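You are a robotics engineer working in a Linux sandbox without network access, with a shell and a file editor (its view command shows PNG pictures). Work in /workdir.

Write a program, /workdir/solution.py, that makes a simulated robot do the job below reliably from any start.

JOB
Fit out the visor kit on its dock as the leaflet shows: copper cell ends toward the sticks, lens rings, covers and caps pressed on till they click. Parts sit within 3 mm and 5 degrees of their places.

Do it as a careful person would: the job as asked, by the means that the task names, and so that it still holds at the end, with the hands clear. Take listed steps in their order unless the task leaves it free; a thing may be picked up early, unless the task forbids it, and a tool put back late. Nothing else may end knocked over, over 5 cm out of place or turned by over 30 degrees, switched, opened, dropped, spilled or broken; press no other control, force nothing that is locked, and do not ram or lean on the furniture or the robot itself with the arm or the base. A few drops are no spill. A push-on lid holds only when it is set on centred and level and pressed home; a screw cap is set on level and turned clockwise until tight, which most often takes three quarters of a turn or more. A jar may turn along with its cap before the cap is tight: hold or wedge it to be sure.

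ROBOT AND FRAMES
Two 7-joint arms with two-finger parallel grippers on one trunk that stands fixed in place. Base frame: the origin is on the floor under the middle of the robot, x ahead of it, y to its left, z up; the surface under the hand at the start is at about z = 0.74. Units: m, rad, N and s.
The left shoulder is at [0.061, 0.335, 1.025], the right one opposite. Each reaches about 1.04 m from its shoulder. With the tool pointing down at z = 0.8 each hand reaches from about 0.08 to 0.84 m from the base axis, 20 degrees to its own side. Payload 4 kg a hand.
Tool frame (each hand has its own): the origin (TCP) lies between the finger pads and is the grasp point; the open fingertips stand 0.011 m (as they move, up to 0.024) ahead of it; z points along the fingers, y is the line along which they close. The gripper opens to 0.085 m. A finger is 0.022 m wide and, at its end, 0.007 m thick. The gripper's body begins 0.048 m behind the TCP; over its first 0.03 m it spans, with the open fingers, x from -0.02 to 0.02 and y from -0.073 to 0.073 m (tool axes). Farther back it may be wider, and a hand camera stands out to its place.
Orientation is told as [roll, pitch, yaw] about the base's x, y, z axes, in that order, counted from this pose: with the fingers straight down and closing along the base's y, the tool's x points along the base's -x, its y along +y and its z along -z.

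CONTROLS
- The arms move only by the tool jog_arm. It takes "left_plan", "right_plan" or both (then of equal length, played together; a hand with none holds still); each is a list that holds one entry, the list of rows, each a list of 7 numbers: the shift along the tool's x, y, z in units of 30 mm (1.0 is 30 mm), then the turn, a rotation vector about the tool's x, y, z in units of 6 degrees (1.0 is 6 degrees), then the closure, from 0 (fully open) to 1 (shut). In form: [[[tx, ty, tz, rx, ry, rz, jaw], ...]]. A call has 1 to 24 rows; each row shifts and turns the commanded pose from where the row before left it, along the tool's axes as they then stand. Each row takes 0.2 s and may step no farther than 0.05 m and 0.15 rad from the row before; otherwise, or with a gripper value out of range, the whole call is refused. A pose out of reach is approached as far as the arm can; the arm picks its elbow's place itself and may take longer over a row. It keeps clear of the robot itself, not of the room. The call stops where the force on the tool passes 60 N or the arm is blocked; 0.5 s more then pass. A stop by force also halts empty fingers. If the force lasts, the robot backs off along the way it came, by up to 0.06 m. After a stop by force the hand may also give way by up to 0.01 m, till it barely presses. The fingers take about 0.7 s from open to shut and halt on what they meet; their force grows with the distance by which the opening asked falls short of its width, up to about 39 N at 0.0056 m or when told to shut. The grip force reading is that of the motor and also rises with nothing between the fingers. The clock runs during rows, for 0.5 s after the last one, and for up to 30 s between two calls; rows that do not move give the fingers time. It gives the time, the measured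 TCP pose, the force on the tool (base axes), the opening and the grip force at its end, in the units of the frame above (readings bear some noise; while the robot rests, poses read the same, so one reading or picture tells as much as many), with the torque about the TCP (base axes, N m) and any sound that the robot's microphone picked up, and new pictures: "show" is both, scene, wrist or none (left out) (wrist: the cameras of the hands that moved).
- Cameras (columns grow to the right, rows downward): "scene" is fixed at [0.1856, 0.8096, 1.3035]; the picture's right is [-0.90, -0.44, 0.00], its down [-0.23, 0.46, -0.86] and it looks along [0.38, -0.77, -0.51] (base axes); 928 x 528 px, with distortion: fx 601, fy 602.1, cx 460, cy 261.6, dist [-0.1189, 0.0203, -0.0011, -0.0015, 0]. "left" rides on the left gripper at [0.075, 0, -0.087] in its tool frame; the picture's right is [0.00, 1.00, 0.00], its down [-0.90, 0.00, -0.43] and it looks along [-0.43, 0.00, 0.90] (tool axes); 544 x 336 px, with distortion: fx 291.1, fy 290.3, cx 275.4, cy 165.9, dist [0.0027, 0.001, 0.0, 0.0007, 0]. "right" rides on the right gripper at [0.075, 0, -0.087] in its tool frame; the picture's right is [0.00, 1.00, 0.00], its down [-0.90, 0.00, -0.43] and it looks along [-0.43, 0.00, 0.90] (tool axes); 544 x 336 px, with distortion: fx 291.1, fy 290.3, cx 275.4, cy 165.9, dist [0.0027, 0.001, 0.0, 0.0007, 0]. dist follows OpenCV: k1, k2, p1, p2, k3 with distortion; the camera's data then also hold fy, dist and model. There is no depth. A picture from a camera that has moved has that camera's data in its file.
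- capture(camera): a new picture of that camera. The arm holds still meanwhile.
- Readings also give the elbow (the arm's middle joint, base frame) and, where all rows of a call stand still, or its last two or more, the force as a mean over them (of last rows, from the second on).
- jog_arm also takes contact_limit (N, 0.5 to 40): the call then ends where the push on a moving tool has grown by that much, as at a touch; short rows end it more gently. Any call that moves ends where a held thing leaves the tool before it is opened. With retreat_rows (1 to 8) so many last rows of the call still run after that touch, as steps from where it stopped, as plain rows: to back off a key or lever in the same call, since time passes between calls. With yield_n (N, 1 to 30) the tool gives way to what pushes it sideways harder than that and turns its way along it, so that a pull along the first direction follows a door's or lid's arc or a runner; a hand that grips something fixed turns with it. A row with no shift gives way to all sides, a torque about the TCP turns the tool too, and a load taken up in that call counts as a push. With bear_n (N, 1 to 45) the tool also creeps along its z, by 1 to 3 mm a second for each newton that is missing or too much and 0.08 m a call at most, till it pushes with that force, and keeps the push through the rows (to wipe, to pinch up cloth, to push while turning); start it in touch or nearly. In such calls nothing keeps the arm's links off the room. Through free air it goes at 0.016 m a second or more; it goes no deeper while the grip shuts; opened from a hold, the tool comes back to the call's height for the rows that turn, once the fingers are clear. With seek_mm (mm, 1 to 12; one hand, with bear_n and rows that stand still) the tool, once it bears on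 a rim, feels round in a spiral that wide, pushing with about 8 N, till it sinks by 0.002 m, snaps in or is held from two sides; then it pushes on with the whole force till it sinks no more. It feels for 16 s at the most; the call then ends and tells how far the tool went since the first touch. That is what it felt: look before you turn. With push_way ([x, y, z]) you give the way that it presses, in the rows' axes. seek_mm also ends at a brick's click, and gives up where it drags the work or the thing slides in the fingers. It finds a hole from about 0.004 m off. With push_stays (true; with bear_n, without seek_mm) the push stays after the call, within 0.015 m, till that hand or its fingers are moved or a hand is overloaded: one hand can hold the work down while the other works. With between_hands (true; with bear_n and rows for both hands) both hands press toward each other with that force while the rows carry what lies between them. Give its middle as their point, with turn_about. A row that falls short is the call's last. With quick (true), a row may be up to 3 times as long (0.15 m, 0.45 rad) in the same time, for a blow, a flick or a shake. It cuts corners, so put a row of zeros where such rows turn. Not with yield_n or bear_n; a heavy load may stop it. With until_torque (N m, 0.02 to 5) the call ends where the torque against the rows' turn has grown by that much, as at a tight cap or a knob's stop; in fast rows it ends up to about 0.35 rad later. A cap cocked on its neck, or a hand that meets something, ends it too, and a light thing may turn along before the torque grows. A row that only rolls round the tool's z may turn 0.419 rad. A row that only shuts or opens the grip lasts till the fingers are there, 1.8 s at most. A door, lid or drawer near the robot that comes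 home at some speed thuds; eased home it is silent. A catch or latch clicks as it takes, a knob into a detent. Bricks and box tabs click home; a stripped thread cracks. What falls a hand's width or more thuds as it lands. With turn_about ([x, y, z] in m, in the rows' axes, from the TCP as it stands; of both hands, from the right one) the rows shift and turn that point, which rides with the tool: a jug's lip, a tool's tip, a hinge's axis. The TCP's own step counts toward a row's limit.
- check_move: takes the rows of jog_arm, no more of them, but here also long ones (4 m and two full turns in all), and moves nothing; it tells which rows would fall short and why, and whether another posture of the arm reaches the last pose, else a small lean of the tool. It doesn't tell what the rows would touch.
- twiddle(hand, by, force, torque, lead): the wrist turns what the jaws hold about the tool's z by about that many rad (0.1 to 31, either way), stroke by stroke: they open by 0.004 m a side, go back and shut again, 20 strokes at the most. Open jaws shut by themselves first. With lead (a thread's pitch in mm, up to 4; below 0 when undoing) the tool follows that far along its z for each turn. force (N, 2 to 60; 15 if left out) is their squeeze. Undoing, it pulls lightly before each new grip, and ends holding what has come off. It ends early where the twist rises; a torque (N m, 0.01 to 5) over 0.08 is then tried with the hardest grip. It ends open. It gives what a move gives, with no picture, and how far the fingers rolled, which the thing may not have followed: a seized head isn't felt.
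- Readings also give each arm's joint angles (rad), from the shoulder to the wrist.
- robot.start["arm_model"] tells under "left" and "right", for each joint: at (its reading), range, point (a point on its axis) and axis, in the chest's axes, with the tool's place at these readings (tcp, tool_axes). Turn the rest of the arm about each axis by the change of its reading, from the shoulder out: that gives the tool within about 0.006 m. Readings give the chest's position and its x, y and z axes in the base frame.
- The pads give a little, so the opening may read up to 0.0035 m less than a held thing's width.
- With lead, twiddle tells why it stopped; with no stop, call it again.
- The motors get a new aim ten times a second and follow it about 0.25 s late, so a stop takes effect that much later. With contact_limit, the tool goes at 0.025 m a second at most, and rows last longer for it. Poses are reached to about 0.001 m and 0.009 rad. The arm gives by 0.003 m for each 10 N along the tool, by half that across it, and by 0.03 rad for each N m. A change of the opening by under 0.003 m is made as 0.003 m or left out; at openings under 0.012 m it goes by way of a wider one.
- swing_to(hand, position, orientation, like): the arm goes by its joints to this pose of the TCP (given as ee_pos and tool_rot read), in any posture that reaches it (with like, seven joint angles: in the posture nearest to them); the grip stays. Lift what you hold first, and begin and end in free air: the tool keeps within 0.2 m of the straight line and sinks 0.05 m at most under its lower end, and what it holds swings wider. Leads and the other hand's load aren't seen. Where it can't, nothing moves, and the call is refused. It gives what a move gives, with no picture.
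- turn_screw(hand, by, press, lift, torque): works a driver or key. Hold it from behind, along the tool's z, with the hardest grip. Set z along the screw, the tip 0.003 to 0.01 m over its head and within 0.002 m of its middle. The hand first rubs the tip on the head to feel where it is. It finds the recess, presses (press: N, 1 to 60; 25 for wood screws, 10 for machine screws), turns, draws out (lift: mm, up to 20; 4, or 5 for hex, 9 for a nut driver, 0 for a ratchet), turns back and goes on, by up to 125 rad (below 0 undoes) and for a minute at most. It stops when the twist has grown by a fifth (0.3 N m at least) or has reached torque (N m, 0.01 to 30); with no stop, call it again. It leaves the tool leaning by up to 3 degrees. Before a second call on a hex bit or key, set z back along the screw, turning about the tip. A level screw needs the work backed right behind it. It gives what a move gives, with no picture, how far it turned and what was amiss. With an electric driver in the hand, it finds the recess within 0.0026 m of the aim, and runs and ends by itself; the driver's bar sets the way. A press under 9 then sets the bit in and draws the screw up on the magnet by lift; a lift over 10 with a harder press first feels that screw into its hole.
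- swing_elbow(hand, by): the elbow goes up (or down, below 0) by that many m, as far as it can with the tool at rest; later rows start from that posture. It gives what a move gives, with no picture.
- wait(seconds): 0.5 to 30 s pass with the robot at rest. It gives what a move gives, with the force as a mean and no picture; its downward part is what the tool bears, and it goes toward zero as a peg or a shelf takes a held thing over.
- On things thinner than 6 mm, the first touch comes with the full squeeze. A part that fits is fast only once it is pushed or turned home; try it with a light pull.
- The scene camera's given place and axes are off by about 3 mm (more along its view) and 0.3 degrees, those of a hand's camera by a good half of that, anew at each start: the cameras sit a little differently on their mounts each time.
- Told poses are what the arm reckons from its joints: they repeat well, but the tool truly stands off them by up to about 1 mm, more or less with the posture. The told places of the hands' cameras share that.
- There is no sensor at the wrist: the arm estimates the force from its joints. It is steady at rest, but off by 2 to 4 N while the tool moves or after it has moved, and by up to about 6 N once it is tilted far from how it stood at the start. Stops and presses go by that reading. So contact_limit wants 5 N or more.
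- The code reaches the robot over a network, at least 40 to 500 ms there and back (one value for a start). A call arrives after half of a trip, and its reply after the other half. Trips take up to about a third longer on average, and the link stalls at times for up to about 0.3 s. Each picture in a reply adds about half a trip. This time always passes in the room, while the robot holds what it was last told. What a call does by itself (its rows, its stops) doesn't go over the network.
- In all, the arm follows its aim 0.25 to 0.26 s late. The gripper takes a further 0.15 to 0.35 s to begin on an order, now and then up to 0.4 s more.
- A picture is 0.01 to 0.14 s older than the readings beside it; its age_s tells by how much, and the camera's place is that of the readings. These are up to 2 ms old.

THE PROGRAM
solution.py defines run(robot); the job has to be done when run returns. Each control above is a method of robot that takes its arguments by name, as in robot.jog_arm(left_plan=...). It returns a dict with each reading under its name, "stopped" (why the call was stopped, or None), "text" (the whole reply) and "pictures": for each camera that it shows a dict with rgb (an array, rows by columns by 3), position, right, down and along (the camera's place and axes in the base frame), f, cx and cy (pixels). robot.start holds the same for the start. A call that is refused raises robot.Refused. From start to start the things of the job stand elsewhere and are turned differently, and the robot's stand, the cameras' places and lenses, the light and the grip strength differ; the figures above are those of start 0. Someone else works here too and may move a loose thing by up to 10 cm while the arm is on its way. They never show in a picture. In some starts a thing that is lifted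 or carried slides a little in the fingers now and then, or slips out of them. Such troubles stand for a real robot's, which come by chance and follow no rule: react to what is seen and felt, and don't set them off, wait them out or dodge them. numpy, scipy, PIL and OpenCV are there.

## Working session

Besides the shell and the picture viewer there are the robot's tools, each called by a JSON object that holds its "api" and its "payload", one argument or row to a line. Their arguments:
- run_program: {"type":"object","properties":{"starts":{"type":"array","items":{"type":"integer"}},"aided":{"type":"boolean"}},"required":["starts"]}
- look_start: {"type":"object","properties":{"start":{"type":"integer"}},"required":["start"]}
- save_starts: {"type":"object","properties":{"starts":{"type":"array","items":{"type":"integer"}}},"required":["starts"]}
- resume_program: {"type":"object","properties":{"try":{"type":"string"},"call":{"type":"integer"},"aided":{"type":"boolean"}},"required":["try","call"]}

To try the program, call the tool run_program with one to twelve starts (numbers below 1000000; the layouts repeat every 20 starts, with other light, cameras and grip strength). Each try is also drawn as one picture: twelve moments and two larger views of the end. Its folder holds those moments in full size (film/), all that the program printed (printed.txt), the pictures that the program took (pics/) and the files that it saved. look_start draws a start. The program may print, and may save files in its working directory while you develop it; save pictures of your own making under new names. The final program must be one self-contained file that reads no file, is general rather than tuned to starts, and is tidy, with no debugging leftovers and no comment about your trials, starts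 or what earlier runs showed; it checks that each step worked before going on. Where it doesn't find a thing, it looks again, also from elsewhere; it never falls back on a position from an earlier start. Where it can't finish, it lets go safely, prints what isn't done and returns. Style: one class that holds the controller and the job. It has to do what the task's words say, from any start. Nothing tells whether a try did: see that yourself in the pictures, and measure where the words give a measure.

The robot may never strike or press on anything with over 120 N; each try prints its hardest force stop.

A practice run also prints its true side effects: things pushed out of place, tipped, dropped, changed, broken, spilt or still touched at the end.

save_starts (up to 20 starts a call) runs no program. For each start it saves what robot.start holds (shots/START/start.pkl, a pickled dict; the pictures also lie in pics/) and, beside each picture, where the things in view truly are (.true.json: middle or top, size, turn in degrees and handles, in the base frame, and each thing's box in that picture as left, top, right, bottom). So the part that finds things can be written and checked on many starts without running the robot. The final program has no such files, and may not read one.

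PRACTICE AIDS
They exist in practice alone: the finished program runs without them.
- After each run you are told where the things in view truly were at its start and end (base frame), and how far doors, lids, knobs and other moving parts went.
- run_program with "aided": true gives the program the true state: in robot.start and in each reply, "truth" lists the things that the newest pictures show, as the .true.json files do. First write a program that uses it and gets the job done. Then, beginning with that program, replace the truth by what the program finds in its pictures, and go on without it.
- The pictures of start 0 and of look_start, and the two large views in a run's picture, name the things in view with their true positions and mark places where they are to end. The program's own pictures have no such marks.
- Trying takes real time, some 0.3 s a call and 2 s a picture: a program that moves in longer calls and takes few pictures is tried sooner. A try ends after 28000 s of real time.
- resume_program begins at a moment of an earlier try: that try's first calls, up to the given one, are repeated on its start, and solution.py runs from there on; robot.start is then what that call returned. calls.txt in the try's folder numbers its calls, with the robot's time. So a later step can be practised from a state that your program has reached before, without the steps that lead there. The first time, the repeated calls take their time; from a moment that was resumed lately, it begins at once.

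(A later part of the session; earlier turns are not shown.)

```bash
cd /workdir && sed -n 1,430p src/f_job.py
```

```text
class VisorKit:
    """The controller and the job."""

    def __init__(self, robot):
        self.robot = robot
        self.state = robot.start
        self.mount = {hand: CAMERA_IN_TOOL for hand in HANDS}
        self.bias = {hand: np.zeros(3) for hand in HANDS}
        self.tool = {hand: self.reading(hand) for hand in HANDS}
        self.jaws = {hand: WIDE_OPEN for hand in HANDS}
        self.hold = None
        self.clicked = False
        self.mirages = []
        self.board, self.leaflet = new_thing("board"), new_thing("leaflet")
        self.room = [new_thing("slab", frame(UP * TABLE_TOP)),
                     new_thing("slab", frame(SHOULDERS["right"] - (0, 0.14, 0), turn([-np.pi / 2, 0, 0])))]
        self.dock = new_thing("dock")
        self.parts = [new_thing(name) for name, host, places, *_ in STEPS
                      for _ in range(len(places) * (2 if host == "wand" else 1))]
        self.seats = [Record(name=name, host=host, poses=seated_poses(name.split()[-1], place), depth=depth * MM,
                             clicks=clicks, done=False)
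                      for name, kind, places, depth, clicks in STEPS
                      for host in [self.dock, *self.parts] if host.kind == kind for place in places]

    # Moving

    def reading(self, hand):
        axes = Rotation.from_euler("xyz", self.state[f"{hand}_tool_rot"]).as_matrix() @ POINTING_DOWN
        return frame(np.array(self.state[f"{hand}_ee_pos"]) - self.bias[hand], axes)

    def call(self, hand, control, /, **arguments):
        """Runs a control and notes what it reports; returns why it stopped early, or an empty text."""
        self.state = control(**arguments)
        self.tool[hand] = self.reading(hand)
        self.clicked |= any(word in str(self.state.get("heard")) for word in ("snap", "click"))
        if self.hold and self.state[f"{self.hold.hand}_opening"] < self.hold.width - 0.007:
            part = self.give_up_hold()
            raise RuntimeError(f"the {part.name} slipped out of the fingers")
        return self.state["stopped"] or ("out of reach" if "out of reach" in self.state["text"] else "")

    def follow(self, hand, poses, **options):
        """Moves the tool through the poses; returns why it stopped early, or an empty text."""
        closure = 1 - self.jaws[hand] / WIDE_OPEN
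        while poses:
            batch, poses = poses[:24], poses[24:]
            steps = [inverse(a) @ b for a, b in zip([self.tool[hand], *batch], batch)]
            rows = [np.r_[step[:3, 3] / 0.03, turn_vector(step) / np.radians(6), closure] for step in steps]
            stopped = self.call(hand, self.robot.jog_arm, **{f"{hand}_plan": [np.round(rows, 5).tolist()]}, **options)
            if "left the tool" in stopped:
                self.set_jaws(hand, self.jaws[hand])
                reached = np.argmin([np.abs(pose - self.tool[hand]).sum() for pose in batch])
                poses = between(self.tool[hand], batch[reached]) + batch[reached + 1:] + poses
            elif stopped:
                return stopped
        return ""

    def line(self, hand, goal, stride=0.04, **options):
        return self.follow(hand, between(self.tool[hand], goal, stride=stride), **options)

    def set_jaws(self, hand, opening):
        self.jaws[hand] = min(opening, WIDE_OPEN)
        self.follow(hand, [self.tool[hand]])

    def things(self, but=None):
        """Everything on the table whose place is known."""
        return [thing for thing in (self.board, self.dock, *self.parts) if thing.pose is not None and thing is not but]

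    def headroom(self, hand, poses, opening=None):
        """The least room that the hand and its load have at the poses; the arms dodge each other if they must."""
        points, margins = hand_points(round(self.hold.width if self.hold else opening or self.jaws[hand], 3))
        if self.hold:
            load = carry(self.hold.pose, self.hold.part.model.edges[::5, :3])
            points, margins = np.vstack([points, load]), np.r_[margins, np.zeros(len(load))]
        idle = new_thing("hand", self.tool[OTHER_HAND[hand]] @ frame(axes=turn([np.pi, 0, 0])))
        swept, margins = np.vstack([carry(pose, points) for pose in poses]), np.tile(margins, len(poses))
        to_idle, to_rest = ((distance_to(each, swept) - margins).min() for each in ([idle], self.room + self.things()))
        return min(max(to_idle, MM), to_rest)

    def open_wide(self, hand):
        """Opens the empty hand fully, higher up if there is no room for that where it is."""
        if self.jaws[hand] < WIDE_OPEN:
            poses = [shifted(self.tool[hand], UP * lift) for lift in np.arange(0, 0.1, 0.015)]
            pose = next((pose for pose in poses if self.headroom(hand, [pose], WIDE_OPEN) > 0.012), poses[-1])
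            if pose is not poses[0]:
                self.line(hand, pose)
            self.set_jaws(hand, WIDE_OPEN)

    def elbow_room(self, hand):
        """Lifts the elbow if it has wandered sideways; returns how far it then is from the walls."""
        sideways = unit(np.cross(UP, wrist_of(self.tool[hand]) - SHOULDERS[hand]))
        for _ in range(2):
            if abs((self.state[f"{hand}_elbow"] - SHOULDERS[hand]) @ sideways) > 0.06:
                self.call(hand, self.robot.swing_elbow, hand=hand, by=0.3)
        return distance_to(self.room, np.array([self.state[f"{hand}_elbow"]]), 0.3)[0] - ELBOW_RADIUS

    def cross(self, hand, poses):
        """Follows a long way, in stretches too short for the elbow to wander into a wall."""
        while poses:
            room = self.elbow_room(hand)
            wrists = distance_to(self.room[-1:], np.array([wrist_of(pose) for pose in (self.tool[hand], *poses)]), 2.0)
            wander = np.cumsum(0.016 + np.maximum(-np.diff(wrists), 0))
            count = max(np.searchsorted(wander, room), 1)
            stopped = self.follow(hand, poses[:count])
            if stopped:
                raise RuntimeError(f"the {hand} hand was stopped on its way: {stopped}")
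            poses = poses[count:]

    def crossing(self, hand, stops):
        """The poses of a way through the stops, or None if the arm can't follow it."""
        angles = [arm_angles(hand, stop, 0.08) for stop in stops]
        if any(each is None for each in angles):
            return None
        poses = [stops[0]]
        for start, end, a, b in zip(stops, stops[1:], angles, angles[1:]):
            poses += between(start, end, HANDS[hand] * (b[6] - a[6]), 0.03)
        return poses if all(arm_angles(hand, pose, 0.08) is not None for pose in poses) else None

    def travel(self, hand, goal):
        """Goes up, across and down to the goal, no higher than the things on the way require."""
        start = self.tool[hand]
        for room, (pull, righting), height in product((0.014, 0.006, 0.0), DETOURS, np.arange(0, 0.2, 0.02)):
            level = min(start[2, 3], goal[2, 3]) + height
            ends = [shifted(pose, UP * max(level - pose[2, 3], 0)) for pose in (start, goal)]
            inner = [shifted(righted(pose, righting), (SHOULDERS[hand] - pose[:3, 3]) * (1, 1, 0) * pull)
                     for pose in ends if pull or righting]
            across = self.crossing(hand, [ends[0], *inner, ends[1]])
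            if across and self.headroom(hand, across) > room:
                rise = between(start, ends[0]) + ends[:1] if level > start[2, 3] + MM else []
                sink = ends[1:] + between(ends[1], goal) if level > goal[2, 3] + MM else []
                self.cross(hand, rise + across[1:] + sink)
                return
        raise RuntimeError(f"the {hand} hand has no free way")

    def rest_pose(self, hand):
        return frame((0.38, 0.36 * HANDS[hand], 0.98), facing_out(0))

    def swing(self, hand, goal):
        """Goes by the joints to the posture with the elbow up."""
        orientation = Rotation.from_matrix(goal[:3, :3] @ POINTING_DOWN).as_euler("xyz")
        self.call(hand, self.robot.swing_to, hand=hand, position=goal[:3, 3].tolist(), orientation=orientation.tolist(),
                  like=arm_angles(hand, goal).tolist())

    def park(self, hand):
        rest = self.rest_pose(hand)
        if np.linalg.norm(self.tool[hand][:3, 3] - rest[:3, 3]) > 0.01:
            self.travel(hand, rest)

    # Looking

    def look(self, hand):
        picture = self.robot.capture(camera=hand)["pictures"][hand]
        view = make_view(picture, self.state[f"{hand}_opening"], self.mount[hand])
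        self.bias[hand] += (self.reading(hand)[:3, 3] - view.tool[:3, 3]) / 2
        self.tool[hand] = view.tool
        return view

    def calibrate(self, hand, views):
        """Finds how the camera sits on the hand from where the open fingers show."""
        edges = MODELS["jaws"].edges
        model = altered(MODELS["jaws"], edges=edges[edges[:, 1] < 0.022])
        image = np.mean([each.image for each in views], axis=0)
        view = altered(views[0], image=image, pose=CAMERA_IN_TOOL, fingers=None)
        jaws = frame(axes=turn([-np.pi / 2, 0, 0]))
        spread = (0.002,) * 3 + (0.003,) * 3
        pose, share = best_fit(fit_pose(model, shifted(jaws, shift), [view], spread, (8, 6, 4, 3, 2, 1.5), prior=jaws)
                               for shift in product((-3 * MM, 0, 3 * MM), repeat=3))
        self.note("calibrated", hand, (pose[:3, 3] / MM), share)  #DEV
        if share > 0.5:
            self.mount[hand] = jaws @ inverse(pose) @ CAMERA_IN_TOOL
            for each in views:
                each.pose = each.tool @ self.mount[hand]

    def sweep(self, hand, lean, xs, *ys):
        """Pictures of this hand's half of the table."""
        self.park(OTHER_HAND[hand])
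        self.open_wide(hand)
        axes = facing_out(lean)
        (near, far), (inner, outer) = xs, ys[hand == "right"]
        places = ((near, inner), (far, inner), (far, outer), (near, outer))
        poses = [frame(np.r_[place, 1.1] - axes @ CAMERA_IN_TOOL[:3, 3], axes) for place in places]
        views = self.view_from(hand, [pose for pose in poses if self.is_free(hand, pose)])
        if self.mount[hand] is CAMERA_IN_TOOL:
            self.calibrate(hand, views)
        return views

    def furnish(self, views):
        """Places the leaflet behind the board and the wall on its right, for the arms to keep off."""
        self.leaflet.pose = find_leaflet(self.board, views)
        wall = new_thing("slab", self.board.pose @ frame((0.605, 0, 0), turn([0, -np.pi / 2, 0])))
        self.room[1:] = [self.leaflet, wall]

    def move_to_pose(self, thing, pose):
        """Notes a thing's new pose, or None if it isn't on the table; what is seated on it goes along."""
        thing.pose = pose
        for part in self.parts:
            if part.seat and part.seat.host is thing:
                self.move_to_pose(part, None if pose is None else pose @ part.local)

    def surroundings(self, thing):
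        """The known things other than this one and what is seated on it."""
        def rides(part):
            return part.seat is not None and (part.seat.host is thing or rides(part.seat.host))
        return [other for other in self.things(thing) if not rides(other)]

    def supports(self, thing):
        """What a thing may lie on: the board and, once it has been handled, anything unlike itself."""
        return [other for other in self.surroundings(thing)
                if other is self.board or thing.handled and other.name != thing.name]

    def resting_poses(self, thing, pose):
        """The ways in which a thing could rest at that place, the nearest first."""
        supports, poses = self.supports(thing), []

        def floor(points):
            ceiling = np.maximum(points[:, 2] + 5 * MM, max(middle_of(thing, pose)[2], TABLE_TOP + 0.01))
            return floor_height(supports, points, ceiling)

        for nudge in np.array([(1, 1), (1, -1), (-1, 1), (-1, -1)]) * max(thing.model.half.max() / 12, 2 * MM):
            rest = settle(thing, pose, floor, nudge)
            if all(np.linalg.norm((rest - other)[2, :3]) > 0.02 for other in poses):
                poses.append(rest)
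        return sorted(poses, key=lambda rest: np.linalg.norm((rest - pose)[2, :3]))

    def refine(self, thing, guess, views, reach):
        """Fits a thing as resting on its supports, or freely if that explains the pictures far better."""
        others, reaches = self.surroundings(thing), np.geomspace(reach, 1.5, 6)

        def fit_resting(pose):
            for stage in np.split(reaches, 3):
                pose, share = fit_pose(thing.model, self.resting_poses(thing, pose)[0], views, LEVEL, stage, others)
            return pose, share

        free, free_share = fit_pose(thing.model, guess, views, LOOSE, reaches, others)
        starts = self.resting_poses(thing, guess) + self.resting_poses(thing, free)[:1]
        fits = [fit_resting(start) for start in starts]
        floors = floor_height([self.board], carry(free, thing.model.edges[:, :3]))
        if 0.7 < np.mean(floors == floors.min()) < 1:
            fits.append(fit_pose(thing.model, levelled(thing, free, floors.min()), views, LEVEL, reaches, others))
        pose, share = best_fit(fits)
        raised = middle_of(thing, free)[2] - middle_of(thing, starts[-1])[2]
        self.note("   refine", thing.name, free_share, [round(f[1], 2) for f in fits], np.degrees(np.linalg.norm(pose[2, :3] - free[2, :3])), (middle_of(thing, free) - middle_of(thing, pose)) / MM)  #DEV
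        if raised > -1.5 * MM and free_share > share + 0.15:
            pose, share = free, free_share - 0.1
        return unrolled(thing, pose), share

    def is_vacant(self, points, radius):
        """Whether a part of that radius could lie at the points: on the table, clear of the leaflet."""
        local, by_leaflet = (carry(inverse(thing.pose), points) for thing in (self.board, self.leaflet))
        is_clear = (by_leaflet[..., 1] < -radius / 2) | (np.abs(by_leaflet[..., 0]) > (LEAFLET_WIDTH + radius) / 2)
        return (np.abs(local[..., 0]) < 0.57) & (local[..., 1] > -0.36) & is_clear

    def judge(self, thing, guess, views):
        """Fits a thing from a guess; returns the pose, and how well that explains the pictures."""
        middle, others = middle_of(thing, guess), self.things(thing)
        near = [view for view in views if in_sight(view, carry(guess, thing.model.edges[::9, :3]), []).mean() > 0.2]
        if not near:
            return guess, 0
        pixel = min(np.linalg.norm(view.pose[:3, 3] - middle) / view.focal[0] for view in near)
        reach = np.clip((3 * MM + thing.model.half.max() / 25) / pixel, 4, 10)
        pose, share = self.refine(thing, guess, near, reach)
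        score = share * colour_match(thing, pose, near, others) ** 0.7
        score *= PLAIN_SIDE if thing.kind == "wand" and pose[2, 2] < 0.3 else 1
        middle = middle_of(thing, pose)
        score *= distance_to([other for other in others if other.name == thing.name], middle[None])[0] > 6 * MM
        fixed = [other for other in self.surroundings(thing) if other.seat or other is self.dock]
        score *= max(1 - 5 * np.mean(distance_to(fixed, carry(pose, thing.model.edges[:, :3])) < -4 * MM), 0)
        score *= 0.75 ** sum(name == thing.name and np.linalg.norm(at - middle) < 0.015 for name, at in self.mirages)
        self.note("  cand", thing.name, share, score, middle_of(thing, pose) / MM, pose[2, :3])  #DEV
        return pose, score

    def search(self, thing, views):
        """The best pose of a thing in the pictures, and its score."""
        best = self.search_as(thing, views, USUAL.get(thing.kind, [FLAT]), 8, (None, 0))
        if thing.handled:
            best = self.search_as(thing, views, FALLEN.get(thing.kind, []), 8, best)
            for attitude in LEANING:
                if best[1] < SURE and thing.kind != "cap":
                    best = self.search_as(thing, views, [attitude], 3 + thing.troubles, best)
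        if best[1] > 0.15 and (thing.kind == "cap" or thing.kind in ROUND and thing.handled and best[1] < SURE):
            best = self.try_attitudes(thing, *best, views)
        return self.polish(thing, *best, views)

    def search_as(self, thing, views, attitudes, tries, best):
        """Tries to better a pair of pose and score with the thing lying in one of the attitudes."""
        others = [other for other in self.surroundings(thing) if other is not self.board]
        covers = [self.leaflet, *(other for other in others if other.kind == "visor" and not thing.handled)]

        def allowed(points):
            room = distance_to(others, points.reshape(-1, 3) + UP * 0.007, 0.007).reshape(points.shape[:2])
            return self.is_vacant(points, thing.model.half[:2].min()) & (room > 0.006)

        peaks = [peak for attitude in attitudes
                 for peak in likely_poses(thing.name, attitude, views, self.supports(thing), covers, allowed, 6)]
        peaks.sort(key=lambda peak: -peak[0])
        for coarse, guess in peaks[:tries]:
            if coarse < max(0.15, 0.7 * peaks[0][0] * (best[1] > 0.5)):
                break
            self.note(" peak", coarse)  #DEV
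            for angle in (0, np.pi) if thing.kind in ("dock", "visor", "pad") else (0,):
                best = best_fit([best, self.judge(thing, spun(thing, guess, guess[:3, 2] * angle), views)])
        return best

    def try_attitudes(self, thing, pose, score, views):
        """Tries a round part at its place standing either way up, and lying or leaning in every direction."""
        tilts = (-90,) if score > SURE or not thing.handled else (-55, -90, -125)
        angles = [FLAT, OVER, *product(tilts, [0], range(0, 360, 30))]
        ways = Rotation.from_euler("xyz", angles, degrees=True).as_matrix()
        guesses = [frame(middle_of(thing, pose), way) @ frame(-thing.model.middle) for way in ways]
        return best_fit([(pose, score)] + [self.judge(thing, guess, views) for guess in guesses])

    def polish(self, thing, pose, score, views):
        """Tries a middling match again from a little to each side, and a thing that may have fallen turned over."""
        if score < 0.15:
            return pose, score
        steps = resting_frame(thing, pose)[:3, :2].T * max(thing.model.half.max() / 15, 3 * MM)
        guesses = [shifted(pose, step) for step in (*steps, *-steps) if score < SURE]
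        guesses += turned_over(thing, pose) if thing.handled else []
        best = best_fit([(pose, score)] + [self.judge(thing, guess, views) for guess in guesses])
        return self.polish(thing, *best, views) if best[1] > score + 0.03 else best

    def find_board(self, views):
        """Fits the board to the edges of its colour, which shadows don't share."""
        hues = [altered(view, image=100 + 200 * view.shades[..., :2]) for view in views]
        spread, others = (0.005, 0.005, 0.0002, 1e-4, 1e-4, 0.02), self.things(self.board)
        pose, share = best_fit(fit_pose(self.board.model, guess, hues, spread, things=others)
                               for guess in likely_boards(views))
        self.note("FOUND", "board", share, pose[:3, 3] / MM)  #DEV
        if share > FAINT:
            self.board.pose = pose

    def find_all(self, views, enough):
        """Checks the loose things' places and searches for those that aren't there; returns those not found."""
        loose = [part for part in self.parts if not part.seat]
        loose = [self.dock, *sorted(loose, key=lambda part: (part.kind == "cover", -part.model.half.max()))]
        known = [(None, 0) if thing.pose is None else self.judge(thing, thing.pose, views) for thing in loose]
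        for thing, (_, score) in zip(loose[1:], known[1:]):
            if score < 0.5:
                self.move_to_pose(thing, None)
        for thing, (pose, score) in zip(loose, known):
            if score < 0.5:
                pose, score = best_fit([(pose, score + 0.05), self.search(thing, views)])
            self.note("FOUND", thing.name, score, pose is not None and middle_of(thing, pose) / MM, pose is not None and pose[2, :3])  #DEV
            if score > enough:
                self.move_to_pose(thing, pose)
        return [thing for thing in loose if thing.pose is None]

    def find_strays(self, views):
        """Takes a part that merely lies in its seat for loose again if it shows clearly somewhere else."""
        for part in self.parts:
            if part.seat and part.pose is not None and not needs_pressing(part.seat):
                here = self.score_in_place(part, views)
                pose, score = self.search(part, views) if here < FOUND else (None, 0)
                self.note("FOUND in seat", part.name, here, score)  #DEV
                if score > max(here + 0.15, 0.35) and not lies_in(part, pose, part.seat):
                    part.seat.done, part.seat = False, None
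                    self.move_to_pose(part, pose)

    def score_in_place(self, thing, views):
        """How well the pictures bear out that a thing is where it was."""
        others = self.things(thing)
        pose, share = fit_pose(thing.model, thing.pose, views, SEATED, (4, 3, 2, 1.5), others)
        return share * colour_match(thing, pose, views, others) ** 0.5

    def survey(self, least):
        """Looks over the table in at least so many rounds, and in further ones until everything is found."""
        views = []
        for count, sweep in enumerate(SWEEPS, 1):
            views += [view for hand in HANDS for view in self.sweep(hand, *sweep)]
            if count < min(least, len(SWEEPS)):
                continue
            self.find_board(views)
            if self.board.pose is None:
                continue
            if self.leaflet.pose is None:
                self.furnish(views)
            missing = self.find_all(views, FOUND if count < len(SWEEPS) else FAINT)
            if not missing:
                break
            for thing in missing:
                thing.handled = thing is not self.dock
        self.find_strays(views)

    def relocate(self, part, views):
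        """Finds the part in pictures from close by; returns whether it is there."""
        pose, score = self.judge(part, part.pose, views)
        if score < SURE or part.kind == "cap" or part.handled:
            pose, score = best_fit([(pose, score + 0.05), self.search(part, views)])
        self.note("relocated", part.name, score, (middle_of(part, pose) - middle_of(part)) / MM, pose[2, :3])  #DEV
        if score > FOUND:
            self.move_to_pose(part, right_way_round(part, pose, views))
        return score > FOUND

    def is_free(self, hand, tool):
        return arm_angles(hand, tool) is not None and self.headroom(hand, [tool]) > 0.016

    def lookout(self, hand, tool, height):
        """Two poses to look from: one off to the side, then one straight over the tool pose."""
        def merit(pose):
            return arm_angles(hand, pose, 0.04) is not None, round(min(self.headroom(hand, [pose]), 0.016), 3)

        over = max((shifted(tool, UP * lift) for lift in np.arange(height, 0.2, 0.015)), key=merit)
        inward = unit((SHOULDERS[hand] - over[:3, 3]) * (1, 1, 0))
        sides = sorted((tool[:3, 1], -tool[:3, 1]), key=lambda side: -side @ inward)
        for lift, side in product((0.03, 0.06, 0.09), (*sides, inward)):
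            aside = shifted(over, UP * lift + side * (1, 1, 0) * 0.055)
            if self.is_free(hand, aside):
                return [aside, over]
        return [over]

    def view_from(self, hand, poses):
        views = []
        for pose in poses:
            self.travel(hand, pose)
            views.append(self.look(hand))
        return views

    def fit_together(self, things, views, reaches, shifts):
        """Fits things as one body, starting from several shifts in mm; returns the first one's pose and the share."""
        model, others = joined(things), [other for other in self.things() if all(other is not each for each in things)]
        return best_fit(fit_pose(model, shifted(things[0].pose, np.r_[shift, 0] * MM), views, SEATED, reaches, others)
                        for shift in shifts)

    def refit_host(self, host, views):
        """Measures the place of the kit as a whole, then more finely that of the thing that is to take a part."""
        fitted = [part for part in self.parts if part.seat and part.seat.done and part.pose is not None]
        kit = [self.dock, *(part for part in fitted if part.kind != "cell")]
        before = host.pose  #DEV
        pose, share = self.fit_together(kit, views, (16, 11, 8, 6, 4, 3), [(0, 0)])
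```

```bash
cd /workdir && sed -n 430,730p src/f_job.py
```

```text
        pose, share = self.fit_together(kit, views, (16, 11, 8, 6, 4, 3), [(0, 0)])
        if share < 0.45:
            pose, share = self.fit_together(kit, views, (16, 11, 8, 6, 4, 3), product((-9, 0, 9), repeat=2))
        self.move_to_pose(self.dock, pose)
        clicked_on = [part for part in fitted if part.seat.host is host and part.seat.clicks]
        shifts = [(0, 0), *product((-1.6, 1.6), repeat=2)]
        pose, share = self.fit_together([host, *clicked_on], views, (4, 3, 2, 1.5), shifts)
        self.note("host", host.name, (middle_of(host, pose) - middle_of(host, before)) / MM, np.degrees(turn_vector(pose @ inverse(before))), share)  #DEV
        if share < FOUND:
            raise RuntimeError(f"the {host.name} is not where it was")
        self.move_to_pose(host, pose)
        if host.seat:
            host.local = inverse(host.seat.host.pose) @ pose

    def check_hold(self, views):
        """Measures how the part sits between the fingers, and whether it has slid or drooped."""
        hold, part = self.hold, self.hold.part
        near = [altered(view, pose=self.mount[hold.hand], tool=np.eye(4), load=[]) for view in views]
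        opening = self.state[f"{hold.hand}_opening"]
        model = squeezed(part.model, hold.pose[1, :3], opening) if part.kind == "cap" else part.model

        def fit(x, z, droop, pitch, spread):
            guess = frame((x * MM, 0, z * MM), turn([droop, pitch, 0])) @ hold.pose
            return fit_pose(model, guess, near, spread, (8, 6, 4, 3, 2, 1.5, 1.5))

        fits = [fit(0, 0, 0, 0, GRIPPED)]
        pitches = np.arange(-2, 3) * min(6 * MM / part.model.half.max(), 0.35)
        droops = (-0.18, -0.09, 0.09, 0.18) if part.kind == "pad" else ()
        slides = [*product([0], range(-12, 10, 4), [0], pitches), *product([0], (0, 5), droops, pitches[1:4])]
        fits += [fit(*slide, SLID) for slide in (slides if fits[0][1] < 0.7 else [(0, 0, 0, 0)])]
        fits += [fit(x, 0, 0, 0, GRIPPED) for x in (-6, 6) if fits[0][1] < 0.7]
        colours = np.array([colour_match(part, views[-1].tool @ pose, views[-1:], []) + 0.01 for pose, _ in fits])
        scores = [share for _, share in fits] * (colours / colours.max()) ** 0.7
        scores -= [15 * abs(middle_of(part, pose) - middle_of(part, hold.pose))[0] for pose, _ in fits]
        scores[0] += 0.1
        pose = fits[scores.argmax()][0]
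        self.note("hold", (middle_of(part, pose) - middle_of(part, hold.pose)) / MM, np.degrees(turn_vector(pose @ inverse(hold.pose))), scores[0] - 0.1, "SLID" if scores.argmax() else "or", 0, 0, scores[1:].max())  #DEV
        if scores.max() < FOUND:
            raise RuntimeError(f"the {part.name} does not sit as it was gripped")
        hold.pose = pose
        for view in views:
            view.load = [Record(model=part.model, pose=view.tool @ hold.pose)]

    # Planning

    def effort(self, hand, tool, opening, obstacles):
        """How awkward it is to have the fingers there; infinite if they can't be."""
        lean = tilt_of(-tool[:3, 2])
        angles = [arm_angles(hand, shifted(tool, UP * lift)) for lift in (0, 0.12)]
        if lean > 1.05 or angles[0] is None or angles[1] is None:
            return np.inf
        points, margins = hand_points(round(min(opening, WIDE_OPEN), 3))
        points = carry(tool, points)
        room = (distance_to(obstacles, points, 0.012) - margins).min()
        if room < 0.7 * MM:
            return np.inf
        side_room = (distance_to(obstacles, points + UP * 4 * MM, 0.012) - margins).min()
        tightness = max(5 * MM - side_room, 0) / (2.5 * MM) + max(1.5 * MM - room, 0) / MM
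        strain = max(abs(angles[0][6]) - 2.3, 0) + 2 * max(0.5 - angles[1][3], 0)
        overreach = 4 * max(-HANDS[hand] * tool[1, 3] - 0.15, 0)
        nearness = 30 * (0.11 - distance_to(self.room, wrist_of(tool)[None], 0.11)[0])
        return lean * (1.5 - 0.2 * np.sign(tool[2, 0])) + tightness + strain + overreach + nearness

    def detour(self, hand, tool):
        """The cost of taking the hand from where it is to a pose."""
        change = inverse(self.tool[hand]) @ tool
        return 0.15 * np.linalg.norm(turn_vector(change)) + np.linalg.norm(change[:3, 3])

    def plan(self, part, goals):
        """The best hand and grip to bring the part to one of goals(grip), which yields (dislike, pose, seat)."""
        best, known = None, {}

        def effort(hand, tool, opening, obstacles):
            key = hand, opening, (tool.round(4) + 0.0).tobytes()
            if key not in known:
                known[key] = self.effort(hand, tool, opening, obstacles)
            return known[key]

        chance = np.random.default_rng(part.troubles)
        grips = [(dislike + 0.4 * part.troubles * chance.random(), *rest) for dislike, *rest in grips_on(part)]
        grips.sort(key=lambda grip: grip[0] + 3 * tilt_of(-(part.pose @ grip[1])[:3, 2]))
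        for hand in HANDS:
            parked = new_thing("hand", self.rest_pose(OTHER_HAND[hand]) @ frame((0, 0, 0.2), turn([np.pi, 0, 0])))
            around = [parked, *self.room, *self.surroundings(part)]
            for dislike, grip, width in grips:
                tool = part.pose @ grip
                cost = dislike + self.detour(hand, tool)
                if best and cost + 1.3 * tilt_of(-tool[:3, 2]) >= best.cost:
                    continue
                pick, gap = min((effort(hand, tool, width + gap, [part, *around]) + extra, gap)
                                for gap, extra in ((0.014, 0), (0.008, 0.3), (0.005, 0.9)))
                pick = max(pick, effort(hand, tool, width - 0.002, around)) if pick < np.inf else pick
                if pick == np.inf:
                    continue
                for extra, goal, seat in goals(grip):
                    total = cost + pick + extra
                    end = goal @ grip
                    if best and total + 1.3 * tilt_of(-end[:3, 2]) >= best.cost:
                        continue
                    if part.kind == "cell" and seat:
                        end = shifted(end, UP * 0.01)
                    total += effort(hand, end, width + 0.006, around)
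                    if total < (best.cost if best else np.inf):
                        best = Record(cost=total, hand=hand, grip=grip, width=width, gap=gap, goal=goal, seat=seat)
        return best

    def seat_goals(self, seats):
        goals = [(0, seat.host.pose @ pose, seat) for seat in seats for pose in seat.poses]
        return lambda grip: goals

    def free_spots(self, part):
        """Level places near the robot with room for the fingers and the part, or a large part's middle; best first."""
        radius = min(np.linalg.norm(part.model.half[:2] if is_upright(part) else part.model.half), 0.044)
        ring = outline(1, 1, 1, 0.3)[0]
        spots = []
        for x, y in product(np.arange(0.33 + radius, 0.82, 0.015), np.arange(-0.36, 0.37, 0.03)):
            floors = floor_height([self.board], (x, y) + ring * (radius + 0.012))
            floor = floors.max()
            around = np.vstack([np.insert((x, y) + ring * r, 2, floor + 0.007, axis=1)
                                for r in np.linspace(0, radius + 0.027, 6)])
            if np.ptp(floors) < MM and distance_to(self.surroundings(part), around).min() > 0.006:
                spots.append(np.array([x, y, floor]))
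        spots.sort(key=lambda spot: np.hypot(spot[0] - 0.42, spot[1]) + 0.3 * np.linalg.norm(spot - middle_of(part)))
        chosen = []
        for spot in spots:
            if all(np.linalg.norm(spot - other) > 0.06 for other in chosen):
                chosen.append(spot)
        return chosen[:10]

    def has_room(self, part, pose):
        """Whether the whole part would lie on level ground there, clear of everything else."""
        points = carry(pose, part.model.edges[::4, :3])
        others = [other for other in self.surroundings(part) if other is not self.board]
        is_level = np.ptp(floor_height([self.board], points)) < MM and points[:, 0].min() > 0.32
        return is_level and distance_to(others, points).min() > 0.012

    def spot_goals(self, part, spots, turns=()):
        """Poses of the part set down at the spots, as it lies or tipped toward upright by one of the turns.

        A part that is left lying has its top end toward the robot or the side, where a hand gets at it."""
        rest = (inverse(resting_frame(part, part.pose)) @ part.pose)[:3, :3]
        up, points = own_up(part.kind), part.model.edges[:, :3] - part.model.middle

        def tips(closing):
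            if not turns:
                return [np.zeros(3)]
            if abs(closing @ rest @ up) > 0.5:
                return [np.cross(rest @ up, UP) * TOPPLING]
            balance = np.degrees(np.arctan2((points @ rest.T @ np.cross(closing, UP)).max(), (points @ rest[2]).max()))
            return [closing * angle * way for angle in turns if angle > balance + 7 for way in (1, -1)]

        def goals(grip):
            for tip in tips(rest @ grip[:3, 1]):
                angle, axes = np.linalg.norm(tip), turn(np.radians(tip)) @ rest
                if angle and (axes @ up)[2] < (rest @ up)[2] + 0.45:
                    continue
                for (rank, spot), yaw in product(enumerate(spots), np.arange(12) * np.pi / 6):
                    middle = spot - UP * (points @ axes[2]).min()
                    goal = frame(middle, turn(UP * yaw) @ axes) @ frame(-part.model.middle)
                    toward = goal[0, :3] @ up
                    is_handy = angle or abs((axes @ up)[2]) > 0.5 or -0.8 < toward < -0.2
                    if is_handy and (part.model.half.max() < 0.05 or self.has_room(part, goal)):
                        yield 0.1 * rank + round(90 - angle) % 90 / 25 + max(toward, 0), goal, None
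        return goals

    def progress(self, part, seats):
        """The best plan that seats the part or, if it isn't upright, tips it toward that."""
        if is_upright(part):
            return self.plan(part, self.seat_goals(seats))
        return self.plan(part, self.spot_goals(part, self.free_spots(part), TIPPING.get(part.kind, TIPPING["other"])))

    def next_move(self, part, seats):
        """A plan that makes progress if there is a good one, else one to a free spot from where there is.

        Without seats, a plan that only takes the part out of the way."""
        if not seats:
            spots = [spot for spot in self.free_spots(part) if np.linalg.norm(spot - middle_of(part)) > 0.08]
            return self.plan(part, self.spot_goals(part, spots))
        best = self.progress(part, seats)
        for spot in self.free_spots(part) if best is None or best.cost > 3.8 else ():
            plan = self.plan(part, self.spot_goals(part, [spot]))
            if plan:
                there, part.pose = part.pose, plan.goal
                onward = self.progress(part, seats)
                part.pose = there
                if onward:
                    return best if best and best.cost < plan.cost + onward.cost + 1 else plan
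        return best

    def lying_about(self, but):
        return [part for part in self.parts if part is not but and part.pose is not None and not part.seat]

    def occupant(self, part, seat):
        """Another loose part that takes up room in the seat, if any."""
        room = carry(seat.host.pose @ seat.poses[0], part.model.edges[:, :3])
        inside = np.vstack([room, (room + room.mean(axis=0)) / 2])
        return next((other for other in self.lying_about(part) if distance_to([other], inside).min() < 0), None)

    def hindrance(self, part, seats):
        """The loose part without which there would be a move for this one, if any."""
        places = [middle_of(part), *(carry(seat.host.pose, seat.poses[0][:3, 3]) for seat in seats)]
        for other in self.lying_about(part):
            if distance_to([other], np.array(places), 0.12).min() < 0.12:
                there, other.pose = other.pose, None
                plan = self.next_move(part, seats)
                other.pose = there
                if plan and self.next_move(other, []):
                    return other
        return None

    def pressing_pose(self, part, opening):
        """The hand and tool pose that set the fingertips squarely on the middle of a seated part."""
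        seat = part.seat
        top = middle_of(part, seat.poses[0]) + UP * abs(own_up(part.kind) @ part.model.half)
        angles = range(90, 450, 30 if part.kind in ("ring", "cap") else 180)
        options = []
        for hand, angle, pitch in product(HANDS, angles, (0, 8, -8, 16, -16)):
            lean = np.radians(pitch)
            axes = turn(UP * np.radians(angle)) @ POINTING_DOWN @ turn([0, lean, 0])
            pinch = top + UP * (6 * abs(np.sin(lean)) + 6 * np.cos(lean) + 5) * MM
            tool = seat.host.pose @ frame(pinch - axes[:, 2] * (fingertip(opening) - 0.011), axes)
            effort = self.effort(hand, shifted(tool, UP * 4 * MM), opening, self.room + self.things(part))
            options.append((3 * abs(lean) + self.detour(hand, tool) + effort, hand, tool))
        cost, hand, tool = min(options, key=lambda option: option[0])
        if cost == np.inf:
            raise RuntimeError(f"no finger gets at the {part.name}")
        return hand, tool

    # Handling

    def rise(self, hand, up=UP, by=0.045):
        self.line(hand, shifted(self.tool[hand], up * by), stride=0.015)

    def approach(self, part, seats, plan):
        """Looks at the part from over its grip, and plans anew, until plan and sight agree; None if they don't."""
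        misses, doubts = 0, 0
        for _ in range(7):
            if plan is None:
                break
            hand, aimed = plan.hand, part.pose @ plan.grip
            self.note("plan", part.name, hand, plan.cost, plan.gap, bool(plan.seat), np.degrees(tilt_of(-aimed[:3, 2])), np.degrees(tilt_of(-(plan.goal @ plan.grip)[:3, 2])))  #DEV
            self.park(OTHER_HAND[hand])
            self.open_wide(hand)
            views = self.view_from(hand, self.lookout(hand, aimed, 0.05 + part.model.half.max() / 2))
            if not self.relocate(part, views):
                misses += 1
                if misses < 2:
                    continue
                self.mirages.append((part.name, middle_of(part)))
                raise RuntimeError(f"the {part.name} is not where it was")
            plan = self.next_move(part, seats)
            if plan and plan.hand == hand and is_near(aimed, part.pose @ plan.grip):
                if self.hover(part, plan) or doubts:
                    return plan
                doubts += 1
        return None

    def hover(self, part, plan):
        """Takes the fingers to just over the grip; returns whether the part still lies there."""
        tool = part.pose @ plan.grip
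        self.set_jaws(plan.hand, plan.width + plan.gap)
        self.line(plan.hand, shifted(tool, way_out(tool) * 0.04))
        score = self.score_in_place(part, [self.look(plan.hand)])
        self.note("hover", part.name, score)  #DEV
        return score > FOUND

    def close_on(self, hand, width):
        """Shuts the fingers firmly on something of that width; returns where they stopped."""
        self.set_jaws(hand, width - 0.011 if width > 0.025 else 0)
        return self.state[f"{hand}_opening"]

    def pick_up(self, part, plan):
        hand, tool = plan.hand, part.pose @ plan.grip
        up = way_out(tool)
        self.line(hand, tool, stride=0.005, contact_limit=8)
        if self.height_over(hand, tool, up) > 2.5 * MM:
            self.report(hand, tool, "met")  #DEV
            raise RuntimeError(f"the fingers met something at the {part.name}")
        opening = self.close_on(hand, plan.width)
        if opening > plan.width + 0.002:
            self.set_jaws(hand, opening + 0.006)
            self.rise(hand, up, 1.5 * MM)
            opening = self.close_on(hand, plan.width)
        self.note("gripped", opening, self.state[f"{hand}_grasp_force"], self.state[f"{hand}_contact_force"], (self.tool[hand][:3, 3] - tool[:3, 3]) / MM)  #DEV
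        part.handled |= opening > self.jaws[hand] + 2 * MM
        if not -0.004 < opening - plan.width < 0.002:
            self.set_jaws(hand, max(opening, plan.width) + plan.gap)
            raise RuntimeError(f"the fingers missed the {part.name}")
        self.hold = Record(hand=hand, part=part, pose=inverse(plan.grip), width=plan.width, origin=part.pose)
        self.move_to_pose(part, None)
        self.clicked, part.rejections = False, 0
        self.line(hand, shifted(self.tool[hand], up * 0.025), stride=0.01)

    def height_over(self, hand, tool, up):
        return (self.tool[hand][:3, 3] - tool[:3, 3]) @ up

    def give_up_hold(self):
        """Notes that the held part is no longer held, and where it left the hand."""
        hold, self.hold = self.hold, None
        self.move_to_pose(hold.part, unrolled(hold.part, self.tool[hold.hand] @ hold.pose))
        return hold.part
```

```bash
cd /workdir && sed -n 730,1011p src/f_job.py; cat src/z_debug.py; cat x4.py
```

```text
        return hold.part

    def let_go(self, up, by=0.045):
        hand, width = self.hold.hand, self.hold.width
        self.give_up_hold()
        self.set_jaws(hand, width + 0.006)
        self.rise(hand, up, by)

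    def set_down(self, goal):
        """Lowers the held part to a pose until it touches, and leaves it there."""
        hand, part = self.hold.hand, self.hold.part
        tool = goal @ inverse(self.hold.pose)
        self.travel(hand, self.lookout(hand, tool, 0.02)[-1])
        self.line(hand, shifted(tool, -UP * 3 * MM), stride=0.003, contact_limit=6)
        self.report(hand, tool, "down")  #DEV
        if part.kind == "pad":
            self.let_go(-tool[:3, 2], 0.08)
        else:
            self.let_go(way_out(tool))
        self.move_to_pose(part, self.resting_poses(part, part.pose)[0])

    def dislodge(self, part):
        """Drags a part that no grip gets at with the shut fingertips, toward where there is most room."""
        points, middle = carry(part.pose, spaced(part.model.edges[:, :3], 60)), middle_of(part)
        is_on_table = points[:, 2].min() < TABLE_TOP + 4 * MM
        others = [other for other in self.surroundings(part) if other is not self.board or is_on_table] + self.room[1:]
        chance = np.random.default_rng(part.troubles)

        def room_toward(way):
            rooms = [distance_to(others, points + way * share, 0.015).mean() for share in (0.3, 0.6, 1)]
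            too_far = max(middle[0] + way[0] - 0.8, 0)
            return sum(rooms) + 3 * MM * chance.random() - too_far / 8 - (not self.is_vacant(middle + 2 * way, 0.03))

        way = max((turn(UP * angle)[0] * 0.045 for angle in np.arange(16) * np.pi / 8), key=room_toward)
        options = []
        leans = [(0, 0), *product((0.35, 0.7), (-0.6, 0, 0.6))]
        for hand, point, yaw, (lean, heading) in product(HANDS, points[points[:, 2] > middle[2]], range(6), leans):
            hinge = turn(UP * heading) @ unit(np.cross(point - SHOULDERS[hand], UP))
            axes = turn(hinge * lean) @ turn(UP * yaw * np.pi / 3) @ POINTING_DOWN
            tool = frame(point - axes[:, 2] * fingertip(0), axes)
            effort = np.mean([self.effort(hand, shifted(tool, way * share), 0, others) for share in (0, 0.5, 1)])
            off_middle = np.linalg.norm((point - middle)[:2])
            options.append((effort + self.detour(hand, tool) + 40 * off_middle + chance.random(), hand, tool))
        cost, hand, tool = min(options, key=lambda option: option[0])
        self.note("DRAG", part.name, cost, hand, way, tool[:3, 3], tool[:3, 2])  #DEV
        if cost < np.inf:
            part.handled = True
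            self.reach_over(hand, tool, 0.0)
            if self.line(hand, shifted(tool, -UP * 6 * MM), stride=0.003, contact_limit=6):
                stroke = between(self.tool[hand], shifted(self.tool[hand], way), stride=0.005)
                self.follow(hand, stroke, bear_n=6, push_way=(-tool[2, :3]).round(4).tolist())
                self.report(hand, tool, "dragged")  #DEV
            self.rise(hand)

    def reach_over(self, hand, tool, opening):
        """Brings the empty hand to a little over a tool pose, with its fingers that far apart."""
        self.park(OTHER_HAND[hand])
        self.travel(hand, self.lookout(hand, tool, 0.03)[-1])
        self.set_jaws(hand, opening)

    def bear(self, hand, up, force, **options):
        """Pushes against the direction up with a force in N."""
        way = (-up @ self.tool[hand][:3, :3]).round(4).tolist()
        self.follow(hand, [self.tool[hand]] * 9, bear_n=force, push_way=way, **options)

    def bear_home(self, hand, tool, up, forces):
        """Pushes ever harder toward a tool pose, until there is a click or the fingers stray from it."""
        for force in forces:
            x, y, z = self.tool[hand][:3, 3] - tool[:3, 3]
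            if self.clicked or np.hypot(x, y) > 5.5 * MM or z < -7 * MM:
                break
            self.bear(hand, up, force)
            self.report(hand, tool, f"press{force}")  #DEV

    def ease_off(self, hand, up):
        self.bear(hand, up, 6)
        self.rise(hand, up, 3 * MM)

    def line_up(self, seat, local):
        """Holds the part just over its seat, by sight; returns the tool's pose with the part in the seat."""
        hand, tool = self.hold.hand, seat.host.pose @ local @ inverse(self.hold.pose)
        views = self.view_from(hand, self.lookout(hand, tool, seat.depth + 0.03))
        for gap in (0.008, 0.004):
            self.check_hold(views)
            self.refit_host(seat.host, views)
            tool = seat.host.pose @ local @ inverse(self.hold.pose)
            if arm_angles(hand, tool, 0.08) is None or tilt_of(-tool[:3, 2]) > 1.1:
                raise RuntimeError(f"the {seat.name} sits too far askew in the fingers")
            self.line(hand, shifted(tool, seat.host.pose[:3, 2] * (seat.depth + gap)), stride=0.005, contact_limit=8)
            if gap > 0.004:
                views.append(self.look(hand))
        return tool

    def finger_stop(self, seat, tool):
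        """How far over the tool pose the fingers come down on the host."""
        points, up = carry(tool, hand_points(round(self.hold.width, 3))[0]), seat.host.pose[:3, 2]
        lifts = np.arange(0, 0.02, MM)
        return next((lift for lift in lifts if distance_to([seat.host], points + up * lift).min() > 0), lifts[-1])

    def push_in(self, seat, tool):
        """Lowers the held part into its seat and pushes; returns whether it went in as far as the fingers let it."""
        hand, up = self.hold.hand, seat.host.pose[:3, 2]
        stop = self.finger_stop(seat, tool)
        enough = seat.depth - MM if seat.name == "cell" else max(stop + 2.5 * MM, 3.5 * MM)

        def is_in():
            return self.clicked or self.height_over(hand, tool, up) < enough

        self.line(hand, shifted(tool, -up * 0.002), stride=0.002, contact_limit=8)
        self.report(hand, tool, f"touch(stop{stop / MM:.0f})")  #DEV
        self.bear(hand, up, 12 if seat.clicks else 8)
        self.report(hand, tool, "press1")  #DEV
        if not is_in() and seat.name != "cell":
            self.bear(hand, up, 10, seek_mm=4)
            self.report(hand, tool, "seek")  #DEV
        went_in = is_in()
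        if seat.clicks and went_in and stop < 2 * MM:
            self.bear_home(hand, tool, up, (22, 32))
        self.ease_off(hand, up)
        self.report(hand, tool, "eased")  #DEV
        return went_in or self.clicked

    def insert(self, plan):
        """Brings the held part into its seat, trying afresh if it catches, and lets go of it."""
        seat, part, up = plan.seat, self.hold.part, plan.seat.host.pose[:3, 2]
        local = inverse(seat.host.pose) @ plan.goal
        if not self.push_in(seat, self.line_up(seat, local)):
            self.rise(plan.hand, up, 0.02)
            tool = self.line_up(seat, local)
            if not self.push_in(seat, tool) and self.height_over(plan.hand, tool, up) > seat.depth - MM:
                raise RuntimeError(f"the {part.name} does not go into its place")
        self.let_go(up)
        self.move_to_pose(part, seat.host.pose @ local)

    def press(self, part):
        """Presses a part that lies in its seat home with the fingertips; returns whether it went home."""
        seat, up = part.seat, part.seat.host.pose[:3, 2]
        opening = {"ring": 0.034, "cover": 0.01}.get(part.kind, 0.0)
        hand, tool = self.pressing_pose(part, opening)
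        self.reach_over(hand, tool, opening)
        self.line(hand, shifted(tool, up * 0.02))
        self.line(hand, shifted(tool, -up * 0.002), stride=0.003, contact_limit=8)
        self.report(hand, tool, "ftouch")  #DEV
        if self.height_over(hand, tool, up) < seat.depth + 2 * MM:
            self.bear_home(hand, tool, up, (15, 25, 35, 45 if seat.clicks else 40))
        self.ease_off(hand, up)
        self.report(hand, tool, "feased")  #DEV
        is_down = self.height_over(hand, tool, up) < 3 * MM
        self.rise(hand, up)
        return self.clicked if seat.clicks else is_down

    def inspect(self, part):
        """Looks at a part from two sides and notes its pose; returns whether it lies in its seat."""
        seat = part.seat
        hand = min(HANDS, key=lambda name: np.linalg.norm(self.tool[name][:3, 3] - middle_of(part)))
        self.open_wide(hand)
        views = self.view_from(hand, self.lookout(hand, self.tool[hand], 0.015)[::-1])
        self.refit_host(seat.host, views)
        others = self.things(part)
        if part.kind == "cell":
            self.note("seated cell", colour_match(part, part.pose, views, others))  #DEV
            return colour_match(part, part.pose, views, others) > FOUND
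        seated = seat.host.pose @ nearest_seated(part)
        pose, share = best_fit(fit_pose(part.model, shifted(seated, UP * lift * MM), views, LOOSE, things=others)
                               for lift in (0, 3, 6))
        flush, flush_share = fit_pose(part.model, seated, views, FLUSH, (4, 3, 2, 1.5), others)
        self.note("seated", part.name, seat_error(part, pose, seat)[0] / MM, np.degrees(seat_error(part, pose, seat)[1]), share, flush_share, self.clicked)  #DEV
        if flush_share + 0.06 > share and seat_error(part, pose, seat)[0][2] < 2.5 * MM:
            pose, share = flush, flush_share
        part.local = inverse(seat.host.pose) @ pose
        self.move_to_pose(part, pose)
        return share > FOUND and lies_in(part, pose, seat)

    def secure(self, part, seat):
        """Presses a part that lies in its seat home if it needs that; its click or a look tells that it sits."""
        part.seat, part.local = seat, inverse(seat.host.pose) @ part.pose
        try:
            if seat.clicks:
                seat.done = self.clicked or self.inspect(part) and self.press(part)
            else:
                seat.done = (not needs_pressing(seat) or self.press(part)) and self.inspect(part)
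        finally:
            part.seat = seat if seat.done else None
        self.clicked = False
        if not seat.done:
            part.rejections += 1
            raise RuntimeError(f"the {part.name} does not sit right")
        if seat.clicks:
            part.local = nearest_seated(part)
            self.move_to_pose(part, seat.host.pose @ part.local)

    def recover(self, troubles):
        """Puts back what is held, draws the hands clear and looks everything over, the more the more troubles."""
        for hand in HANDS:
            if self.tool[hand][2, 3] < TABLE_TOP + 0.13:
                self.rise(hand)
        if self.hold:
            self.set_down(self.hold.origin)
        self.survey(1 + troubles // 3)

    # The job

    def next_step(self):
        """The open seats of the leaflet's first unfinished step, and the part to go on with."""
        seats = [seat for seat in self.seats if not seat.done]
        parts = [part for part in self.parts if seats and part.name == seats[0].name and not part.seat]
        part = min(parts, key=lambda part: part.troubles // 3, default=None)
        return part, [seat for seat in seats if seat.name == part.name]

    def advance(self, part, seats):
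        """Takes a part one move nearer to sitting in one of the seats, or clears its way."""
        if part.pose is None or self.dock.pose is None:
            raise RuntimeError(f"the {part.name if part.pose is None else 'dock'} is nowhere to be seen")
        for seat, other in product(seats, self.lying_about(None)):
            if other.name == part.name and lies_in(other, other.pose, seat) and other.rejections < 2:
                self.secure(other, seat)
                return
        free = [seat for seat in seats if not self.occupant(part, seat)]
        plan = self.next_move(part, free) if free else None
        if plan is None:
            other = self.hindrance(part, free) if free else self.occupant(part, seats[0])
            if other is not None:
                part, free, plan = other, [], self.next_move(other, [])
        plan = self.approach(part, free, plan)
        if plan is None:
            self.dislodge(part)
            raise RuntimeError(f"no grip on the {part.name}")
        self.pick_up(part, plan)
        if plan.seat:
            self.insert(plan)
            self.secure(part, plan.seat)
        else:
            self.set_down(plan.goal)

    def work(self):
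        """Goes through the leaflet, looking everything over at the start, after any trouble and at the end."""
        attempts, must_look = Counter(), True
        while must_look or self.next_step()[0]:
            part, seats = self.next_step()
            attempts[part and part.name] += 1
            if max(attempts.values()) > ATTEMPTS:
                return
            try:
                if must_look:
                    self.recover(part.troubles if part else 0)
                    part, seats = self.next_step()
                if part:
                    self.advance(part, seats)
                must_look = part is not None and not self.next_step()[0]
            except Exception as trouble:
                print(f"Trying again: {trouble}.")
                self.note("TROUBLE", trouble, "" if type(trouble) is RuntimeError else __import__("traceback").format_exc())  #DEV
                must_look = True
                if part:
                    part.troubles += 1

    def withdraw(self):
        """Lets go of anything held where it finds support, and takes both hands clear, the left one high up."""
        if self.hold:
            hand = self.hold.hand
            self.line(hand, shifted(self.tool[hand], -UP * 0.3), stride=0.005, contact_limit=6)
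            self.let_go(UP)
        for hand in HANDS:
            self.park(hand)
        self.travel("left", frame((0.48, 0.1, 1.1), facing_out(0.4)))

    def start_up(self):
        for hand in reversed(HANDS):
            self.swing(hand, self.rest_pose(hand))

    def run(self):
        for stage in (self.start_up, self.work, self.withdraw):
            try:
                stage()
            except (RuntimeError, self.robot.Refused) as trouble:
                print(f"Stopped: {trouble}.")
        undone = [seat.name for seat in self.seats if not seat.done]
        print(f"Not done: {', '.join(undone)}." if undone else "The kit is fitted out.")


def run(robot):
    VisorKit(robot).run()
import pickle,time,traceback,builtins
np.set_printoptions(precision=2,suppress=True,linewidth=250)
_out=open('notes.txt','w');_log=[]
def _note(self,*a):
    print('%.0f'%self.state['t'],*[round(float(x),4 if abs(x)<0.1 else 2) if isinstance(x,(float,np.floating)) else x for x in a],file=_out,flush=True)
def _report(self,hand,tool,tag):
    st=self.state
    self.note('   ',tag,(self.tool[hand][:3,3]-tool[:3,3])/MM,st[hand+'_contact_force'],st[hand+'_opening'],(st['stopped'] or '')[:60],{k:v for k,v in st.items() if not k.startswith(('left_','right_','chest')) and 'joints' not in k and k not in('text','t','stopped','pictures','truth')})
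VisorKit.note=_note;VisorKit.report=_report
class _Spy:
    def __init__(s,r): s.r=r;s.start=r.start;s.Refused=r.Refused;s.n=0;s.low=0;s.last=r.start;s.txt=open('texts.txt','w')
    def __getattr__(s,k):
        def f(**a):
            o=getattr(s.r,k)(**a);s.n+=1;s.last=o
            if s.n>2 and 'right_elbow' in o: s.low=min(s.low,o['right_elbow'][1])
            print('#',s.n,k,{q:(len(v[0]) if q.endswith('plan') else v) for q,v in a.items()},[(h[0],o[h+'_ee_pos'],o[h+'_contact_force'],o[h+'_opening'],o[h+'_elbow'][1]) for h in HANDS if h+'_plan' in a],'\n'+'\n'.join(l for l in o['text'].split('\n') if not l.startswith(('left','right','chest','truth'))) [:700],file=s.txt,flush=True)
            return o
        return f
_look=VisorKit.look
def _look2(self,hand):
    v=_look(self,hand);o=self.robot.last;v.truth=o.get('truth');v.n=self.robot.n
    j=self.state[hand+'_joint angles']
    _log.append(dict(joints=j,n=v.n,t=self.state['t'],hand=hand,pic=o['pictures'][hand],truth=v.truth,opening=self.state[hand+'_opening'],mount=self.mount[hand],hold=self.hold and (self.hold.part.name,self.hold.pose.copy()),things=[(t.name,t.pose.copy()) for t in self.things()]))
    return v
VisorKit.look=_look2
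def run(robot):
    t0=time.time();k=VisorKit(_Spy(robot))
    try: k.run()
    except Exception: print(traceback.format_exc()[-150:]);print(traceback.format_exc(),file=_out,flush=True)
    pickle.dump(_log,open('log.pkl','wb'));print('real',round(time.time()-t0),'cpu',round(time.process_time()),'wall',k.room[-1].pose[1,3].round(3),'elbow',k.robot.low)
# dev only: loses parts at random points of a carry, to exercise the recovery
_follow=VisorKit.follow;_pick=VisorKit.pick_up
_rng=np.random.default_rng();_P={'visor':0.3,'pad':0.4,'wand':0.5,'pack':0.6}
def _pick2(self,part,plan):
    self.doom=None
    _pick(self,part,plan)
    if not getattr(part,'fell',0):
        part.fell=1
        if _rng.random()<_P.get(part.kind,0.6): self.doom=int(_rng.integers(3,18))
def _follow2(self,hand,poses,**o):
    if self.hold and getattr(self,'doom',None) is not None and not o:
        if self.doom<len(poses):
            k=self.doom;self.doom=None
            if k: _follow(self,hand,poses[:k])
            self.note('LOSE',self.hold.part.name,middle_of(self.hold.part,self.tool[hand]@self.hold.pose)/MM)
            j=self.jaws[hand];self.jaws[hand]=min(self.hold.width+0.012,WIDE_OPEN)
            _follow(self,hand,poses[k:k+4] if _rng.random()<0.3 else [self.tool[hand]]);self.set_jaws(hand,j)
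        else: self.doom-=len(poses)
    return _follow(self,hand,poses,**o)
VisorKit.pick_up=_pick2;VisorKit.follow=_follow2
def run(robot):
    t0=time.time();k=VisorKit(_Spy(robot));p=builtins.print
    globals()['print']=lambda *a,**o: None if not o and str(a[0]).startswith('Trying') else p(*a,**o)
    try: k.run()
    except Exception: print(traceback.format_exc()[-150:]);print(traceback.format_exc(),file=_out,flush=True)
    pickle.dump(_log,open('log.pkl','wb'));print('real',round(time.time()-t0))
```

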